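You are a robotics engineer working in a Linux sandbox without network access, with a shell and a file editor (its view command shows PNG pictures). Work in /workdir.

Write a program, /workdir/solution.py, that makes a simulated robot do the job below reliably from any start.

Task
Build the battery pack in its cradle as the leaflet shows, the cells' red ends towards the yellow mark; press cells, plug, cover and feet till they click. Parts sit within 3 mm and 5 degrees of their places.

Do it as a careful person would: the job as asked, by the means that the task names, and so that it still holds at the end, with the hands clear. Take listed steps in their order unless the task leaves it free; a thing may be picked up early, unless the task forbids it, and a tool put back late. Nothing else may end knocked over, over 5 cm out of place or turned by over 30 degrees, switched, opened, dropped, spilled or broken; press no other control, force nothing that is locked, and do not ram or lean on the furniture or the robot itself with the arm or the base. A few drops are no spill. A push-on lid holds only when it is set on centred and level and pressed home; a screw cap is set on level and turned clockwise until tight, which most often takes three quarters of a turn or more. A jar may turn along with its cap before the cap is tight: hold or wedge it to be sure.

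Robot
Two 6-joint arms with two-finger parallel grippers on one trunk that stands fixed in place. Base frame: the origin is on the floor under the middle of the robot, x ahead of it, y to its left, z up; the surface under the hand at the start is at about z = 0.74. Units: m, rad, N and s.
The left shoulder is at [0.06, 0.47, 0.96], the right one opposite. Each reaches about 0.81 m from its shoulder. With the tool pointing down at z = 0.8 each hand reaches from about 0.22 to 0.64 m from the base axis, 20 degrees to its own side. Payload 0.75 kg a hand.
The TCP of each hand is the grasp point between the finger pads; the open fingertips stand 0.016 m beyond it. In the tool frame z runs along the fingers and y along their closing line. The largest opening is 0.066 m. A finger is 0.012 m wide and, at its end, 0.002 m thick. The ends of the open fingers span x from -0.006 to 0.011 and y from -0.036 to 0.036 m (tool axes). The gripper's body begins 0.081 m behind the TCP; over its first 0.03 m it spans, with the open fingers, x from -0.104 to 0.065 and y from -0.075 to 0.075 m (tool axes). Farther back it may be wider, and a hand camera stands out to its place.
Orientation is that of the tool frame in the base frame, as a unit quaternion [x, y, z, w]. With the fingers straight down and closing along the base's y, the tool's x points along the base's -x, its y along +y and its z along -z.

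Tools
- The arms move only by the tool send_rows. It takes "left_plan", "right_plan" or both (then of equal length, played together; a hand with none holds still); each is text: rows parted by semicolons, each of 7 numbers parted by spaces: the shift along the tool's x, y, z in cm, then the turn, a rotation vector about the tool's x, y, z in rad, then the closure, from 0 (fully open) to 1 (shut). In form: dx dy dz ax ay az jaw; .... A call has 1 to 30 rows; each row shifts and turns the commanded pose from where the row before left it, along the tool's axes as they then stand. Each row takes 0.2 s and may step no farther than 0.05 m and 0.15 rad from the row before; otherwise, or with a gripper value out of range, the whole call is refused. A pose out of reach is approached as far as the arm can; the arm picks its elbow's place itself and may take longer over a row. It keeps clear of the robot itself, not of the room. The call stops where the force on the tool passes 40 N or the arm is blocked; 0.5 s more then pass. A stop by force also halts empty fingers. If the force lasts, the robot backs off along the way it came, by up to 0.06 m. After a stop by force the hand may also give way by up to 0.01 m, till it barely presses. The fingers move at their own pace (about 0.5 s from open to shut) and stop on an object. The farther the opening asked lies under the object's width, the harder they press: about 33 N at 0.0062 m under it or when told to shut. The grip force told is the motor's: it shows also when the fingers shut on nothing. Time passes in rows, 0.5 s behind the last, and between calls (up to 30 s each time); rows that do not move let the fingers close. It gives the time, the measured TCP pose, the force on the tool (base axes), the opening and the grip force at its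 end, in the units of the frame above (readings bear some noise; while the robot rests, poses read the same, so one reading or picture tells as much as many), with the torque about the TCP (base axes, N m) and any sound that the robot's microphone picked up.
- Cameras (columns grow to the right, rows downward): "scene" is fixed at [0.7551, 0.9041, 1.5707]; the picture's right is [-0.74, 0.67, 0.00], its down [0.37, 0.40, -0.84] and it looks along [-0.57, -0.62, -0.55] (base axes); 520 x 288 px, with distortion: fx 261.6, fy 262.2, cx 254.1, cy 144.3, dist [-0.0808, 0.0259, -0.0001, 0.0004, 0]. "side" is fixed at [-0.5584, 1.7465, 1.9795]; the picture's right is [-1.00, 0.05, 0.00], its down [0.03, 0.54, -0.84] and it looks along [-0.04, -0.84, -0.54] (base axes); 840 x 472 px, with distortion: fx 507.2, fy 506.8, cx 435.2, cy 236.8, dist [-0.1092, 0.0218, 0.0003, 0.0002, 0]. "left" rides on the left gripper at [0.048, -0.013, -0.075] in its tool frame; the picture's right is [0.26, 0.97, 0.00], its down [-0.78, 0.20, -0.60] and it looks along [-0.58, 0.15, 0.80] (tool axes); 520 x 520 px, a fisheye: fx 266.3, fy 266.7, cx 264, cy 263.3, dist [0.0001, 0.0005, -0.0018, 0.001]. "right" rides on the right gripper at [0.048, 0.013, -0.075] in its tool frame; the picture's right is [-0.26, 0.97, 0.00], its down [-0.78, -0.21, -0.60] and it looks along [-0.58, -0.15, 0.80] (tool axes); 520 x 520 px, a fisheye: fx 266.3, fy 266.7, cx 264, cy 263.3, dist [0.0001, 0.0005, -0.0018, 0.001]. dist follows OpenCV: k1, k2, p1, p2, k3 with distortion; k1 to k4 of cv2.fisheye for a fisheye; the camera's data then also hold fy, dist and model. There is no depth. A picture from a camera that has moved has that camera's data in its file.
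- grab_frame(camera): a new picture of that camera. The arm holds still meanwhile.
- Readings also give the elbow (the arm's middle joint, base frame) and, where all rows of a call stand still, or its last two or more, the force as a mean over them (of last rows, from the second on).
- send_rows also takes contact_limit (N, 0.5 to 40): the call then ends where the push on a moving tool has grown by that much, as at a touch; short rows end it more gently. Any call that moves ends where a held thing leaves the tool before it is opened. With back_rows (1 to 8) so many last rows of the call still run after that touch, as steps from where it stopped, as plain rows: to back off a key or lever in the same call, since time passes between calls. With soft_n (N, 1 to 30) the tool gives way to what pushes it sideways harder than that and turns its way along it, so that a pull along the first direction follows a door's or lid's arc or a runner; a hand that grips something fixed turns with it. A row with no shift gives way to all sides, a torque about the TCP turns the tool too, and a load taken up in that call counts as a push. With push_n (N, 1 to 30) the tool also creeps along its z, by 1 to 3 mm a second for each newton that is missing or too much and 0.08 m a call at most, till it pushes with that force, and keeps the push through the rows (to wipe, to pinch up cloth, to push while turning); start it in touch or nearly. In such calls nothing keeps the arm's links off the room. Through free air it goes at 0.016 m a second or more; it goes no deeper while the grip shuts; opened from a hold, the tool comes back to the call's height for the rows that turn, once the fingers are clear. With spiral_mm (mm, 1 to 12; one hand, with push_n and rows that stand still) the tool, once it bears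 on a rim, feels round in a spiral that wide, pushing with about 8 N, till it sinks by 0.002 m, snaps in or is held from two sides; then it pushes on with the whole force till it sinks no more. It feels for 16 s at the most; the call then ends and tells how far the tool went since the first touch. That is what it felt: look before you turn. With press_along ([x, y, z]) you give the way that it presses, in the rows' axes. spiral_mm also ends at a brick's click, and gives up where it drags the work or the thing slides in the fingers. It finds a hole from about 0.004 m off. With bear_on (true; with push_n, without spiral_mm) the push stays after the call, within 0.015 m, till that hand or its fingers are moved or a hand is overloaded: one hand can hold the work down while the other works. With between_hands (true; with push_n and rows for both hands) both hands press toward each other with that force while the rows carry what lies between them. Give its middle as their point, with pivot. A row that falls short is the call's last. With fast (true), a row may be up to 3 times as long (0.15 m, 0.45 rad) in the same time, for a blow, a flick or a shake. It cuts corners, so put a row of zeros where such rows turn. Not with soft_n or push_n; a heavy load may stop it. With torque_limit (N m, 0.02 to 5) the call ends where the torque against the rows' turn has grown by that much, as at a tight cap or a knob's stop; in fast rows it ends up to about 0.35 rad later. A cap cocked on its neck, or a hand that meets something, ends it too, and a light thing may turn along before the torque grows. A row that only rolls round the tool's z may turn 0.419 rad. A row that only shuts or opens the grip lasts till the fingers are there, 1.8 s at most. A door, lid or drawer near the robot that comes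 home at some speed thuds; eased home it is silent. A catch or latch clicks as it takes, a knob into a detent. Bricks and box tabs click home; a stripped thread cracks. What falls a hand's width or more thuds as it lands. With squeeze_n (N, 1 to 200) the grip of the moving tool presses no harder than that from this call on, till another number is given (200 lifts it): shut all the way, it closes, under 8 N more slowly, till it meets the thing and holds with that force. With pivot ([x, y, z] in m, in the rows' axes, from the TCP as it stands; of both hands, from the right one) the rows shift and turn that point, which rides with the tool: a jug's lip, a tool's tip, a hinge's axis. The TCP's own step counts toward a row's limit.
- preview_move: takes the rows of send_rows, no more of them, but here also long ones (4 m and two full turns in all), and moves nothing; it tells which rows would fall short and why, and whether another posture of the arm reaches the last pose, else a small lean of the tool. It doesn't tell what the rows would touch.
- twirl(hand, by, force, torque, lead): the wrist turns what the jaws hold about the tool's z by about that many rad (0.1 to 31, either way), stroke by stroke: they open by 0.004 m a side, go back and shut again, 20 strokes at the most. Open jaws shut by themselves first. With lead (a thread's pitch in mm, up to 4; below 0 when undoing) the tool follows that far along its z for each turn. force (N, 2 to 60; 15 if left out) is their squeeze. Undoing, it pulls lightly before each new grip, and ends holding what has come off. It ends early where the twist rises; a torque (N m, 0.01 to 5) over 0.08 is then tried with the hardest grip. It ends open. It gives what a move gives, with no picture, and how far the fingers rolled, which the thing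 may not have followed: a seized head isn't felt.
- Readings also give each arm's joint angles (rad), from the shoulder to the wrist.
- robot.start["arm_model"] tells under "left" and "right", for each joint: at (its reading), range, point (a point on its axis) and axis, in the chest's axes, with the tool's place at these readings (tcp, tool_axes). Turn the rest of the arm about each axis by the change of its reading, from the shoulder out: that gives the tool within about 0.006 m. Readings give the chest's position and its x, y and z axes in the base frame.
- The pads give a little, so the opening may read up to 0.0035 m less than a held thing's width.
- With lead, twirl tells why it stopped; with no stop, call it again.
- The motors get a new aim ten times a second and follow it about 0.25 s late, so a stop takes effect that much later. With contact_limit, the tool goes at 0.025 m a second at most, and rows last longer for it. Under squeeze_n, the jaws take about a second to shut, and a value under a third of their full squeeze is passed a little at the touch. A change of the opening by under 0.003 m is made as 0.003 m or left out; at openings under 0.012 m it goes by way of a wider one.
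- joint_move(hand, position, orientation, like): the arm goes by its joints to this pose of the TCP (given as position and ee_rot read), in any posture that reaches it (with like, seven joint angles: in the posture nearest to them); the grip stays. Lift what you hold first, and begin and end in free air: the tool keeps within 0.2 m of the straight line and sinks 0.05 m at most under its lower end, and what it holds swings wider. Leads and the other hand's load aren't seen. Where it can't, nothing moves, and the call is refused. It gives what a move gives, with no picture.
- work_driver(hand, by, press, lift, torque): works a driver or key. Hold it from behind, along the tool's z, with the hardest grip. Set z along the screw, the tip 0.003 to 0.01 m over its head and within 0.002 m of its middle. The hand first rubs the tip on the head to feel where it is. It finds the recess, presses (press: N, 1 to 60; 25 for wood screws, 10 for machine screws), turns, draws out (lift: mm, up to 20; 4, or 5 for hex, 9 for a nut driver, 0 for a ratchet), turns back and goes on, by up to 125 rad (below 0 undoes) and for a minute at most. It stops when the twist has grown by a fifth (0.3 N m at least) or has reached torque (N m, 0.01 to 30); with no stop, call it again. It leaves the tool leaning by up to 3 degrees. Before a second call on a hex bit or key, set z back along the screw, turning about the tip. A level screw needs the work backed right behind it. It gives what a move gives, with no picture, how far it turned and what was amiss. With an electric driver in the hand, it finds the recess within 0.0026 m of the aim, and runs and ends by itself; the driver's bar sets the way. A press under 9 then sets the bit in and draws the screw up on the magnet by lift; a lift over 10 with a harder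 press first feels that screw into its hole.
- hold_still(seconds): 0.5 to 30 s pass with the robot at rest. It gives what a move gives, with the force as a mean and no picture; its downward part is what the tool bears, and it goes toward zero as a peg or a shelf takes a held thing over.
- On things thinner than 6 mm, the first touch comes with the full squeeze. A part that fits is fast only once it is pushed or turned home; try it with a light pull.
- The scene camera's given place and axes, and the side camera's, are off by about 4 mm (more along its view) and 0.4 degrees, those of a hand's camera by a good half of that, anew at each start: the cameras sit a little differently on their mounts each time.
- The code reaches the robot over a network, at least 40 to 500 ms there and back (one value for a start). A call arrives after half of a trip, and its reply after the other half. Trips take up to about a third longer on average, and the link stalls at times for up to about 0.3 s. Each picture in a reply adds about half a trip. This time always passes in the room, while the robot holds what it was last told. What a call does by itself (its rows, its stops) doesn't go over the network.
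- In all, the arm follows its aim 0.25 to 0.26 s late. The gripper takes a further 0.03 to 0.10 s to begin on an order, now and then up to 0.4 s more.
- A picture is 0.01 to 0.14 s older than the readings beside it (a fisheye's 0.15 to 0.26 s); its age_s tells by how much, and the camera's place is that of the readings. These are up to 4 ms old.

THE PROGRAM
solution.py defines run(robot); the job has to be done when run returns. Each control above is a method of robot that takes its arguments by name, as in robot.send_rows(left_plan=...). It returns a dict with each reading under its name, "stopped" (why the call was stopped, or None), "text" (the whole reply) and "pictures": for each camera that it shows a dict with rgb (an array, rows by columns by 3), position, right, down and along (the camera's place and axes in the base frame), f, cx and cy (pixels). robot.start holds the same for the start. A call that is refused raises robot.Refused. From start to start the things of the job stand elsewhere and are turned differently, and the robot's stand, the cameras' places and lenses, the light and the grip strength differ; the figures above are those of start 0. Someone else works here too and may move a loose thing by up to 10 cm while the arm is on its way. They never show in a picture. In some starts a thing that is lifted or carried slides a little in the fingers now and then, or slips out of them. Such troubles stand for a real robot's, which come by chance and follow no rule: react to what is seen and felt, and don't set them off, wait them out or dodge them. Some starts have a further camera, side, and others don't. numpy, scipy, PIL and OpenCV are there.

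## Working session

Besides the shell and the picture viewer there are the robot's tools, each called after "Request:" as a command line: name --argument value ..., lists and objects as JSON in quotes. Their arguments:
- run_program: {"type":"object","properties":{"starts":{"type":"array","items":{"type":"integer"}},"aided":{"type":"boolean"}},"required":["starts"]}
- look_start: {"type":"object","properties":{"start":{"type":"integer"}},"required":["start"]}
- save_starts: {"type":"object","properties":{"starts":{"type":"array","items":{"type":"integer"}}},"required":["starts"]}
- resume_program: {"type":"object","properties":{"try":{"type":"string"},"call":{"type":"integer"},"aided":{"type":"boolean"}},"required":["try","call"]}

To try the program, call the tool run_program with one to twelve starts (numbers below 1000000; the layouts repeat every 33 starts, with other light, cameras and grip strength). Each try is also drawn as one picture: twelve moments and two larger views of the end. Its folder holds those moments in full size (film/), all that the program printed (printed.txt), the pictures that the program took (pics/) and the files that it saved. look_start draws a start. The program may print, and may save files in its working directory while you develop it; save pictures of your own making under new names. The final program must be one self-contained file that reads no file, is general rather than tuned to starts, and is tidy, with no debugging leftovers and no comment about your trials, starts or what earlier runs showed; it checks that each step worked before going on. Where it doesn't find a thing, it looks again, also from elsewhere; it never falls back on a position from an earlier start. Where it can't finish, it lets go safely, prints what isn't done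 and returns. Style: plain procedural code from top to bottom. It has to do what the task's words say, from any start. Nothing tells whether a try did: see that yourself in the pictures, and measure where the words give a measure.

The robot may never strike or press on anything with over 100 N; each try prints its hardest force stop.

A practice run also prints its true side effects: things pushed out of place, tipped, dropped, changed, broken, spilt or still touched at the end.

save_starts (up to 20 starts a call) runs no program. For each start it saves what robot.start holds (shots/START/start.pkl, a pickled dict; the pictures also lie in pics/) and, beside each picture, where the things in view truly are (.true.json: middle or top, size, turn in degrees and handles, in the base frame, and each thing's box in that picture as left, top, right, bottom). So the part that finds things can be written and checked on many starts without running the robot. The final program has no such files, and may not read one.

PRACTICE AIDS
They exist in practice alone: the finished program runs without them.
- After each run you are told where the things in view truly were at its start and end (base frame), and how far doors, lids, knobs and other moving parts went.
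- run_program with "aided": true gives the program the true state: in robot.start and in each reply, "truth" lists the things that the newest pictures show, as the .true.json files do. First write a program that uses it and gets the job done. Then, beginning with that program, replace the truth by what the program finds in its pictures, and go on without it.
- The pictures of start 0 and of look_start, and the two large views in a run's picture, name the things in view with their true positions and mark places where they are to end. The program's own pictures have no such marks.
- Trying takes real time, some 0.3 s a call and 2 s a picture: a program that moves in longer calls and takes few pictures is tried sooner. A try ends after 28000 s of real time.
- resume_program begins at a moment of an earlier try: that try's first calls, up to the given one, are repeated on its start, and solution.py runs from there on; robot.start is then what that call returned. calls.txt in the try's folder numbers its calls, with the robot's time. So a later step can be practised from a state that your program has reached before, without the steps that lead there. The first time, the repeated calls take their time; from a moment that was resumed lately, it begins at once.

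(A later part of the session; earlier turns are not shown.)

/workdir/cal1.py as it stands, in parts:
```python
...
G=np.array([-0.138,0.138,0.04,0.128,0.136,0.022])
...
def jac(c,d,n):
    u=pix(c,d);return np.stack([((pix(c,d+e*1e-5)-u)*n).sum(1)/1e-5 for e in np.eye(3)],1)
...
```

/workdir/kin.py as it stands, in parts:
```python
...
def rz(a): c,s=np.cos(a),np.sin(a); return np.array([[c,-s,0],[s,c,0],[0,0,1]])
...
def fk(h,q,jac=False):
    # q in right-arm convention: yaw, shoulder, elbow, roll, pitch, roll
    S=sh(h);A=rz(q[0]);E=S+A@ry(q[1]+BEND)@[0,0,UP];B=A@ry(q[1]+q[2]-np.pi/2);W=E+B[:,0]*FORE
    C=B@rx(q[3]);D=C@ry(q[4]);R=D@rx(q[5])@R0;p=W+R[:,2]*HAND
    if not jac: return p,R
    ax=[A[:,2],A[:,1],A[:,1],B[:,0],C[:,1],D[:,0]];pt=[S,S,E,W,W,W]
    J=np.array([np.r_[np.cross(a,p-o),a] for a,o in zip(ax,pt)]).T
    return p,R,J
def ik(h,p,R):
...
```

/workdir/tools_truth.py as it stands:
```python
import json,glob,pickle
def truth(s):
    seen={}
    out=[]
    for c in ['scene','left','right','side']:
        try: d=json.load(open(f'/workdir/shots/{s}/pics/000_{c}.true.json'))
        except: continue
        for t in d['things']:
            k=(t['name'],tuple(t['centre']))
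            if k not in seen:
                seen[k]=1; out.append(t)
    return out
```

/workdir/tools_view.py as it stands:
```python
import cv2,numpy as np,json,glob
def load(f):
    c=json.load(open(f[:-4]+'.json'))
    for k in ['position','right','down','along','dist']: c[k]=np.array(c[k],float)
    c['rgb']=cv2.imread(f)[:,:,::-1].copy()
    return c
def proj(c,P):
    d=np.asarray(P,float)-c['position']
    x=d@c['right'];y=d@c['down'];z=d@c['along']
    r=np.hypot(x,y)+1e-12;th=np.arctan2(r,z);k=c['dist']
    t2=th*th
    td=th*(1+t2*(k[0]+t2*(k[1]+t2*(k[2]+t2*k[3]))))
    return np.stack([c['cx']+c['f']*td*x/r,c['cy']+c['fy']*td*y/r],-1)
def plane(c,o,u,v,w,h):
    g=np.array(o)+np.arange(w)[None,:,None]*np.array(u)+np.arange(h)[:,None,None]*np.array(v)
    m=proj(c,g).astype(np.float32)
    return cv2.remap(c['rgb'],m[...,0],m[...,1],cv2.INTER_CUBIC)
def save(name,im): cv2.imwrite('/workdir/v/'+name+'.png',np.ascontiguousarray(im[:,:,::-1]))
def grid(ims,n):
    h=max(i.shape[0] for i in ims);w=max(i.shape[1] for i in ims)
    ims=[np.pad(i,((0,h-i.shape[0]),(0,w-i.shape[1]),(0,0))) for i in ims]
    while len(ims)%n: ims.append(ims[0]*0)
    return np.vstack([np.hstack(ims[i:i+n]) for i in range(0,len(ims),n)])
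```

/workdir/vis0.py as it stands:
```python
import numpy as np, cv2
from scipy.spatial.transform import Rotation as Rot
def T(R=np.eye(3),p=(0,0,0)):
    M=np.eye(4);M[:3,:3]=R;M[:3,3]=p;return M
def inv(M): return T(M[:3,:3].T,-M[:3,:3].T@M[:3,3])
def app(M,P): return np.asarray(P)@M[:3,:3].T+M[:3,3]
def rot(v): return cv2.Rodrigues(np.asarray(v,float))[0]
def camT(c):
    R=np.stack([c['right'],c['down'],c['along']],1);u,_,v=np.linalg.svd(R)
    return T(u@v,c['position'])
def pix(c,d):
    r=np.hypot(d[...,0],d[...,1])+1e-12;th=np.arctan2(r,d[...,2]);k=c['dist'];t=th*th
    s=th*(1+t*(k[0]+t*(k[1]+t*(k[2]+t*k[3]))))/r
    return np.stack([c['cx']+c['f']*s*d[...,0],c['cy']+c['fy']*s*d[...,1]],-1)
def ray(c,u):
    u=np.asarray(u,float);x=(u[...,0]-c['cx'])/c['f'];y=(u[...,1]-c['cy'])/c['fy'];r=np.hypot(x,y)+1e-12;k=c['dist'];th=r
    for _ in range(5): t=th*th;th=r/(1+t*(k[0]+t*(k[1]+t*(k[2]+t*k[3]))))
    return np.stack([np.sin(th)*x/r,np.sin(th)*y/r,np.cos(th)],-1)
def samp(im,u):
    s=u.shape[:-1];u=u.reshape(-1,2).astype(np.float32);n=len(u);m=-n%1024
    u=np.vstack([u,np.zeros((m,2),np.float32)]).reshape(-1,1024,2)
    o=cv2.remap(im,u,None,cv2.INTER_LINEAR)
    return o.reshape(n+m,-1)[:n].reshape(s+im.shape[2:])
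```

```bash
cd /workdir; cat > cal2.py <<'E'
import sys; sys.path.insert(0,'/workdir')
from cal1 import *
from scipy.optimize import least_squares
D=pickle.load(open('cal1.pkl','rb'))
MT={'right':T(np.array([[-0.2563,-0.7757,-0.5766],[0.9666,-0.2057,-0.1529],[0,-0.5966,0.8026]]),[0.0475,0.0125,-0.0746])}
u,_,v=np.linalg.svd(MT['right'][:3,:3]);MT['right'][:3,:3]=u@v
S=np.diag([1,-1,1,1.]);MT['left']=S@MT['right']@np.diag([-1,1,1,1.])
# geometry first: per image free pose, shared G (length fixed)
def pts(o,G):
    q,n,P,N,I,r=o['obs'];P=P.copy();xa,xb,w,y0,y1,yw=G
    for i,(ax,val) in enumerate([(1,w),(1,yw),(1,-w),(1,-yw),(0,xa),(0,xb),(0,y1)]): P[I==i,ax]=val
    return P
def res(o,M,G):
    q,n=o['obs'][:2];return ((pix(o['c'],app(M,pts(o,G)))-q)*n).sum(1)
def tw(x): return T(rot(x[3:6]),x[:3])
for o in D:
    A=camT(o['c'])@inv(MT[o['h']]);o['q']=ik(o['h'],A[:3,3],A[:3,:3]);o['qc']=ik(o['h'],o['pc'],o['Rc'])
def run(s,model,free):
    L=[o for o in D if o['s']==s and len(o['obs'][0])>150 and o['q'] is not None]
    W0=np.median([(camT(o['c'])@o['M'])[:3,3] for o in L],0)
    L=[o for o in L if np.linalg.norm((camT(o['c'])@o['M'])[:3,3]-W0)<0.03]
    def unpack(x):
        X=T(rz(-np.pi/2+x[2]),[W0[0]+x[0],W0[1]+x[1],0.746]);g=G.copy();g[[2,4,5]]+=x[3:6];g*=1+x[6]
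        Ms=[]
        for k,o in enumerate(L):
            y=x[7+24*(o['h']=='left'):][:24]
            q=o['q'];p,R,J=fk(o['h'],q,True)
            dq=y[:6].copy()
            if 'g' in model: dq+=y[12:18]*(J.T@np.r_[0,0,-1,np.cross(-R[:,2]*0.1,[0,0,-1])])*np.array([1,2,3,10,10,10])
            if 'b' in model: dq+=y[18:24]*np.tanh((o['qc']-q)/0.002)
            C=T(*fk(o['h'],q+dq)[::-1])@tw(y[6:12])@MT[o['h']]
            Ms.append(inv(C)@X)
        return Ms,g
    def f(x):
        Ms,g=unpack(x);out=[]
        for o,M in zip(L,Ms):
            r=res(o,M,g)[::3];out.append(r)
        sd=np.tile(np.r_[[.05]*6,[.003]*3,[.05]*3,[.05]*12],2)
        return np.r_[np.concatenate(out),x[7:]/sd*2]
    r=least_squares(f,np.zeros(55),loss='soft_l1',f_scale=1.0,x_scale=0.01,max_nfev=25)
    x=r.x;print(s,model,len(L),'med px',np.median(np.abs(r.fun)),'X',(x[:2]+W0[:2])*1000,'G',unpack(x)[1]*1000)
    for k in (0,1):
        y=x[7+24*k:][:24];print('  dq',np.degrees(y[:6]),'mount',y[6:9]*1000,np.degrees(y[9:12]),'g',np.degrees(y[12:18]),'b',np.degrees(y[18:]))
    return L,unpack(x)
if __name__=='__main__':
  for s in (3,13,18):
    for m in ['','g','gb']: run(s,m,0)
E
time python3 cal2.py
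```

```text
3  30 med px 0.36609374659213045 X [ 538.77 -106.38] G [-136.21  136.21   40.05  126.34  135.04   21.95]
  dq [-0.8   0.3  -0.39  0.25  2.74  0.89] mount [-2.27  0.62  2.46] [0.24 0.19 0.91] g [-0.  0. -0.  0.  0. -0.] b [-0.  0. -0.  0. -0. -0.]
  dq [-1.42  0.59 -0.83  2.05 -0.04  1.5 ] mount [-1.1   2.13 -1.64] [ 0.42 -0.1   1.48] g [0. 0. 0. 0. 0. 0.] b [0. 0. 0. 0. 0. 0.]
3 g 30 med px 0.33948585988216 X [ 537.56 -101.15] G [-136.24  136.24   40.06  126.37  135.05   21.95]
  dq [-0.42  1.14 -1.77  0.33  2.7   0.76] mount [-2.39  0.59  3.02] [0.27 0.23 0.78] g [-0.   -0.66  1.21 -0.14  0.2  -0.  ] b [ 0.  0.  0. -0. -0.  0.]
  dq [-1.29 -6.31  7.    2.01 -0.73  1.26] mount [-0.76  2.57  1.99] [ 0.54 -0.12  1.23] g [-0.    4.08 -5.21  1.11  0.84  0.  ] b [0. 0. 0. 0. 0. 0.]
3 gb 30 med px 0.27021470571026907 X [ 536.84 -105.91] G [-135.53  135.53   39.67  125.71  134.35   21.76]
  dq [-0.76  0.83 -2.5   0.39  2.72  0.76] mount [-2.41  0.5   3.77] [0.23 0.17 0.77] g [ 0.   -0.69  2.74  0.2  -0.08  0.  ] b [-0.01 -0.01  0.03 -0.    0.02  0.01]
  dq [-1.29 -4.07  8.36  1.89 -0.93  1.59] mount [-1.21  1.97  0.45] [0.51 0.07 1.57] g [ 0.    3.12 -7.92  0.62  0.81 -0.  ] b [-0.06 -0.01 -0.1  -0.17 -0.37  0.2 ]
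13  31 med px 0.19083954340392245 X [543.54 -52.06] G [-136.96  136.96   39.97  127.04  135.71   21.77]
  dq [-0.41 -0.13  0.1   0.05  0.71  0.01] mount [ 2.09 -0.76  1.66] [ 0.1  -0.08  0.02] g [ 0. -0.  0.  0. -0.  0.] b [-0.  0. -0.  0. -0. -0.]
  dq [ 0.51 -0.15  0.05 -1.9  -0.8  -0.17] mount [0.63 0.79 2.74] [-0.18  0.14 -0.17] g [0. 0. 0. 0. 0. 0.] b [0. 0. 0. 0. 0. 0.]
13 g 31 med px 0.1841092874808386 X [543.19 -51.14] G [-136.91  136.91   39.95  126.99  135.65   21.74]
  dq [-0.33 -0.06 -0.13  0.05  0.68 -0.01] mount [ 1.99 -0.76  2.11] [ 0.11 -0.06  0.  ] g [-0.   -0.09  0.24  0.03  0.05 -0.  ] b [ 0.  0. -0. -0.  0. -0.]
  dq [ 0.53  0.11 -0.12 -1.92 -0.7  -0.23] mount [0.76 0.77 1.27] [-0.17  0.11 -0.23] g [-0.   -0.12  0.16 -0.21 -0.38  0.  ] b [0. 0. 0. 0. 0. 0.]
13 gb 31 med px 0.17196014942579232 X [543.01 -51.3 ] G [-136.72  136.72   39.87  126.81  135.46   21.72]
  dq [-0.31 -0.09 -0.15  0.02  0.71  0.02] mount [ 1.9  -0.79  2.16] [ 0.08 -0.06  0.03] g [-0.   -0.04  0.22  0.08  0.09 -0.  ] b [-0.01  0.01  0.02  0.02  0.   -0.03]
  dq [ 0.52  0.1   0.3  -1.92 -0.69 -0.23] mount [0.65 0.83 1.42] [-0.17  0.1  -0.23] g [-0.   -0.07 -0.36 -0.24 -0.3  -0.  ] b [ 0.01  0.01 -0.   -0.   -0.01 -0.01]
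18  35 med px 0.2483545201829748 X [540.64   3.83] G [-136.9   136.9    39.99  126.98  135.52   21.83]
  dq [ 0.96 -0.5   0.54 -1.18 -1.04  1.32] mount [-2.14 -2.07  1.02] [0.1  0.07 1.32] g [ 0. -0.  0.  0. -0. -0.] b [-0.  0.  0. -0.  0.  0.]
  dq [-0.88 -0.16  0.57  3.55 -0.1  -1.36] mount [-0.11 -0.09  0.14] [-0.15  0.06 -1.36] g [0. 0. 0. 0. 0. 0.] b [0. 0. 0. 0. 0. 0.]
18 g 35 med px 0.21703827463742345 X [539.14   6.24] G [-137.11  137.11   40.01  127.18  135.73   21.82]
  dq [ 1.17  0.46 -0.06 -1.11 -0.82  1.34] mount [-1.98 -2.17  1.28] [0.06 0.01 1.35] g [-0.   -0.77  0.34  0.28 -0.14  0.  ] b [-0.  0.  0.  0.  0.  0.]
  dq [-0.84 -1.16  1.34  3.54 -0.12 -1.42] mount [ 0.32 -0.16 -0.86] [-0.12  0.01 -1.42] g [-0.    0.62 -0.2  -0.02 -0.18  0.  ] b [0. 0. 0. 0. 0. 0.]
18 gb 35 med px 0.21298770116858384 X [538.02   6.51] G [-137.46  137.46   40.1   127.5   136.08   21.86]
  dq [ 1.25  0.25 -0.25 -1.08 -0.83  1.39] mount [-1.72 -2.13  1.38] [ 0.07 -0.01  1.41] g [ 0.   -0.78  0.85  0.51 -0.32  0.  ] b [-0.01 -0.02  0.    0.   -0.02 -0.04]
  dq [-0.9  -1.06  0.76  3.52 -0.13 -1.46] mount [ 0.75 -0.4  -1.03] [-0.14  0.01 -1.46] g [ 0.    0.32  0.84  0.09 -0.48 -0.  ] b [-0.02  0.    0.03 -0.03  0.    0.03]
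real	1m28.267s
user	1m38.691s
sys	0m0.340s
```

```bash
cd /workdir
cat > cal3.py <<'E'
import sys; sys.path.insert(0,'/workdir')
from cal1 import *
MT={'right':T(np.array([[-0.2563,-0.7757,-0.5766],[0.9666,-0.2057,-0.1529],[0,-0.5966,0.8026]]),[0.0475,0.0125,-0.0746])}
u,_,v=np.linalg.svd(MT['right'][:3,:3]);MT['right'][:3,:3]=u@v
S=np.diag([1,-1,1,1.]);MT['left']=S@MT['right']@np.diag([-1,1,1,1.])
A=np.array([10.1,33,12.7]);B=np.array([1.6,32.2,11]);C=np.array([-16,38,-52]);Dp=np.array([13.5,66,-29.6])
# straight lines, later refined sample by sample; finger +1 is on the camera's side
P=[];Tn=[];N=[]
for s in (1,-1):
    m=np.array([1,s,1])/1000
    for a,b,n,out in [(A,B,4,(0,0,1)),(B,C,14,(-1,-1,0)),(A,Dp,10,(1,1,0.5))]:
        for t in np.linspace(0.2 if n==4 else 0.05,0.8 if n==4 else 0.9,n):
            P.append((a+(b-a)*t)*m);Tn.append((b-a)*m);N.append(np.array(out)*m)
P,Tn,N=map(np.array,(P,Tn,N));Tn/=np.linalg.norm(Tn,axis=1)[:,None];N/=np.linalg.norm(N,axis=1)[:,None]
def meas(c,lum,M,P,Tn,N,k):
    d=app(M,P);u=pix(c,d);t=pix(c,app(M,P+Tn*1e-4))-u;t/=np.linalg.norm(t,axis=1)[:,None]
    n=np.c_[t[:,1],-t[:,0]];n*=np.sign(((pix(c,app(M,P+N*1e-4))-u)*n).sum(1))[:,None]
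    o=np.arange(-k-1,k+1.01,0.5)
    U=u[:,None,None]+o[None,:,None,None]*n[:,None,None]+np.array([-1.5,0,1.5])[None,None,:,None]*t[:,None,None]
    v=samp(lum,U).mean(2);g=v[:,2:]-v[:,:-2];i=np.clip(g.argmax(1),1,g.shape[1]-2);a=np.arange(len(P));g0,g1,g2=g[a,i-1],g[a,i],g[a,i+1]
    off=o[i+1]+0.5*np.clip((g0-g2)/(2*(g0-2*g1+g2)-1e-6),-1,1)
    return u+off[:,None]*n,n,(g1>5)&(g1>=g0)&(g1>=g2)
I=[]
for s in range(35):
    d=pickle.load(open(f'shots/{s}/start.pkl','rb'))
    for h in ('right','left'):
        c=d['pictures'][h];I.append([h,c,cv2.GaussianBlur(c['rgb'].astype(np.float32).mean(2),(0,0),0.7),np.zeros(6)])
for k in (14,8,5,3,2,2,2,2):
    Rs=[];Gs=[]
    for e in I:
        h,c,lum,x=e;m=np.array([1,1 if h=='right' else -1,1]);Pm=P*m
        M=inv(T(rot(x[3:]),x[:3])@MT[h]);q,n,ok=meas(c,lum,M,Pm,Tn*m,N*m,k)
        for it in range(5):
            M=inv(T(rot(x[3:]),x[:3])@MT[h]);d=app(M,Pm);r=((pix(c,d)-q)*n).sum(1);g=jac(c,d,n)@M[:3,:3];J=-np.c_[g,np.cross(Pm,g)]
            w=ok/(1+(r/(0.25*k))**2)/(0.3*k)**2
            # prior about the camera centre
            Ad=np.eye(6);cc=MT[h][:3,3];Ad[:3,3:]=-np.array([[0,-cc[2],cc[1]],[cc[2],0,-cc[0]],[-cc[1],cc[0],0]])
            L=Ad.T@np.diag([1/.002**2]*3+[1/.004**2]*3)@Ad
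            x=x-np.linalg.solve(J.T@(J*w[:,None])+L,J.T@(w*r)+L@x)
        e[3]=x;Rs.append(np.where(ok,r,np.nan));Gs.append(g*m)
    Rs=np.array(Rs);g=np.mean(Gs,0);X=np.array([e[3]*([1,1,1,1,1,1] if e[0]=='right' else [1,-1,1,-1,1,-1]) for e in I])
    P=P-np.nanmedian(Rs,0)[:,None]*g/(g*g).sum(1)[:,None]
    xm=X.mean(0);P=app(inv(T(rot(xm[3:]),xm[:3])),P)
    for e in I: e[3]=e[3]-xm*([1,1,1,1,1,1] if e[0]=='right' else [1,-1,1,-1,1,-1])
    print(k,np.nanmedian(np.abs(Rs)),xm[:3]*1000,np.degrees(xm[3:]),X.std(0)[:3]*1000,np.degrees(X.std(0)[3:]))
print(np.hstack([P[:28],P[28:]])*1000)
for s in (3,13,18): print(s,[ (I[2*s+k][3][:3]*1000,np.degrees(I[2*s+k][3][3:])) for k in (0,1)])
E
time python3 cal3.py
```

```text
14 1.6419804319846047 [ 1.14  0.29 -3.55] [ 0.05 -0.04 -0.02] [1.45 1.3  1.18] [0.04 0.03 0.03]
8 0.217217947570746 [ 0.26  0.02 -0.6 ] [-0.01 -0.02  0.02] [1.89 1.56 1.92] [0.05 0.02 0.07]
5 0.1372426637432521 [ 0.01  0.   -0.03] [-0.  0.  0.] [1.92 1.57 2.07] [0.08 0.03 0.1 ]
3 0.11599200255881327 [ 0.    0.   -0.01] [-0.  0. -0.] [1.93 1.57 2.13] [0.12 0.06 0.13]
2 0.10585401941800479 [0. 0. 0.] [-0. -0.  0.] [1.93 1.56 2.15] [0.15 0.08 0.15]
2 0.10575060357217753 [-0. -0.  0.] [ 0.   -0.01 -0.  ] [1.93 1.56 2.15] [0.15 0.08 0.15]
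2 0.1053619715998947 [-0. -0. -0.] [-0.   -0.01 -0.  ] [1.92 1.56 2.15] [0.15 0.08 0.15]
2 0.10443984720647906 [-0. -0.  0.] [-0.   -0.01 -0.  ] [1.92 1.56 2.15] [0.15 0.08 0.15]
[[  7.    32.73  16.47   7.02 -33.22  16.52]
 [  5.3   32.64  16.11   5.32 -33.04  16.19]
 [  3.6   32.52  15.76   3.62 -32.88  15.85]
 [  1.89  32.42  15.41   1.92 -32.7   15.52]
 [ -0.65  32.25  12.01  -1.05 -32.28  12.11]
 [ -1.83  32.55   7.9   -2.29 -32.55   8.01]
 [ -3.02  32.86   3.78  -3.55 -32.79   3.91]
 [ -4.21  33.14  -0.34  -4.79 -33.06  -0.2 ]
 [ -5.4   33.44  -4.45  -6.05 -33.3   -4.3 ]
 [ -6.58  33.75  -8.57  -7.29 -33.56  -8.4 ]
 [ -7.77  34.04 -12.69  -8.54 -33.82 -12.5 ]
 [ -8.96  34.33 -16.8   -9.79 -34.08 -16.61]
 [-10.14  34.64 -20.92 -11.04 -34.33 -20.71]
 [-11.32  34.96 -25.03 -12.28 -34.6  -24.81]
 [-12.51  35.25 -29.15 -13.53 -34.86 -28.91]
 [-13.69  35.55 -33.27 -14.77 -35.11 -33.01]
 [-14.88  35.85 -37.38 -16.02 -35.36 -37.12]
 [-16.06  36.15 -41.5  -17.28 -35.61 -41.22]
 [  9.02  34.4   14.78   8.84 -34.94  14.76]
 [  9.37  37.52  10.8    9.34 -38.11  10.82]
 [  9.68  40.63   6.8    9.77 -41.26   6.86]
 [ 10.    43.75   2.8   10.24 -44.42   2.91]
 [ 10.31  46.86  -1.2   10.69 -47.58  -1.04]
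 [ 10.63  49.98  -5.19  11.13 -50.73  -5.  ]
 [ 10.97  53.1   -9.18  11.58 -53.88  -8.96]
 [ 11.29  56.22 -13.18  12.03 -57.04 -12.91]
 [ 11.62  59.34 -17.17  12.49 -60.2  -16.87]
 [ 11.93  62.45 -21.17  12.93 -63.35 -20.83]]
3 [(array([-1.49,  0.22,  2.62]), array([0.03, 0.08, 0.07])), (array([-1.46,  2.2 ,  2.12]), array([-0.01, -0.02, -0.27]))]
13 [(array([ 2.65, -0.9 ,  2.03]), array([ 0.1 , -0.01, -0.13])), (array([1.26, 0.72, 3.74]), array([-0.17, -0.04,  0.05]))]
18 [(array([-1.46, -2.22,  0.5 ]), array([ 0.2 , -0.01,  0.2 ])), (array([0.14, 0.25, 1.06]), array([-0.05,  0.06, -0.02]))]
real	0m3.265s
user	0m2.918s
sys	0m0.242s
```

```bash
cd /workdir; python3 - <<'E'
import sys; sys.path.insert(0,'/workdir')
from tools_truth import *
from vis0 import *
import numpy as np, collections
np.set_printoptions(linewidth=200,suppress=True,precision=3)
A=collections.defaultdict(list)
for s in range(33):
    for t in truth(s): A[t['name']].append(t['centre']+[t['yaw'],t['tilt']])
for k,v in A.items():
    v=np.array(v);print(k,len(v),v.min(0),v.max(0))
print(np.array(A['battery cover'])[:,3])
print(np.array(A['protection board'])[:,3])
print(np.array(A['plug block'])[:,4], np.array(A['rubber foot'])[:,4].max())
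for h in ('left','right'):
    M=[]
    for s in (3,13,18):
        for l in pickle.load(open(f'runs/009_start{s}/log.pkl','rb')):
            if l[0]==h: M.append(inv(T(Rot.from_quat(l[3][h+'_ee_rot']).as_matrix(),l[3][h+'_position']))@camT(l[4]))
    print(np.round(np.median(M,0),5).tolist(),np.std(M,0)[:3,3]*1000)
st=np.array([[pickle.load(open(f'shots/{s}/start.pkl','rb'))[h+'_position'] for h in ('left','right')] for s in range(33)]);print(st.min(0),st.max(0))
E
```

```text
battery shell 33 [   0.392    0.11     0.747 -179.       0.   ] [  0.557   0.338   0.747 175.      0.   ]
protection board 33 [   0.312   -0.127    0.753 -104.       0.   ] [  0.442   0.112   0.753 -79.      0.   ]
battery cell 198 [   0.249   -0.46     0.749 -180.       0.   ] [  0.709   0.346   0.755 173.    172.   ]
plug block 33 [   0.279   -0.521    0.748 -180.      90.   ] [  0.665  -0.008   0.748 176.     90.   ]
battery cover 33 [   0.359   -0.393    0.75  -167.       0.   ] [  0.643  -0.078   0.75  180.      0.   ]
rubber foot 63 [   0.241   -0.475    0.746 -177.       0.   ] [  0.674   0.111   0.746 177.      0.   ]
cell holder 33 [   0.273   -0.13     0.745 -104.       0.   ] [  0.403   0.114   0.745 -79.      0.   ]
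leaflet 7 [   0.693   -0.189    0.873 -102.       0.   ] [  0.763   0.096   0.873 -85.      0.   ]
dusty fan 25 [  0.397  -0.57    0.746 -78.      0.   ] [  0.497  -0.37    0.746 -78.      0.   ]
laptop drive 31 [   0.442    0.275    0.795 -125.       0.   ] [   0.542    0.475    0.795 -125.       0.   ]
drive holder 28 [   0.442    0.275    0.753 -125.       0.   ] [   0.542    0.475    0.753 -125.       0.   ]
green plug 1 [  0.542   0.519   0.746 -90.     90.   ] [  0.542   0.519   0.746 -90.     90.   ]
thumb nut 1 [  0.49   -0.648   0.781 -90.      0.   ] [  0.49   -0.648   0.781 -90.      0.   ]
[ -86.   -3.   10.    0.   -2.    7.   -2.   -2.   -3.   -6.   13.    9.   16.    9.  -91.    2.    5.  -36.    0.  -87.    2. -167.  -90.    8.    2.   -2.  180. -109.  124.  -13.    1.    5.   71.]
[ -88.  -89.  -88.  -93.  -91.  -86.  -96.  -96.  -93.  -92.  -89.  -98.  -97.  -88.  -95.  -86.  -85.  -79.  -90.  -90.  -89.  -90.  -81.  -90. -104.  -91.  -90.  -90.  -85.  -90.  -89.  -83.  -83.]
[90. 90. 90. 90. 90. 90. 90. 90. 90. 90. 90. 90. 90. 90. 90. 90. 90. 90. 90. 90. 90. 90. 90. 90. 90. 90. 90. 90. 90. 90. 90. 90. 90.] 0.0
[[0.25536, -0.77583, -0.57697, 0.0478], [0.96684, 0.20511, 0.15214, -0.01245], [0.00037, -0.59658, 0.80255, -0.07479], [0.0, 0.0, 0.0, 1.0]] [0.317 0.383 0.223]
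[[-0.25639, -0.77579, -0.5767, 0.04735], [0.96657, -0.20574, -0.15298, 0.01224], [-9e-05, -0.59661, 0.80253, -0.07427], [0.0, 0.0, 0.0, 1.0]] [0.725 0.694 0.377]
[[ 0.26   0.029  0.979]
 [ 0.264 -0.362  0.951]] [[ 0.374  0.22   1.081]
 [ 0.473 -0.087  1.075]]
```

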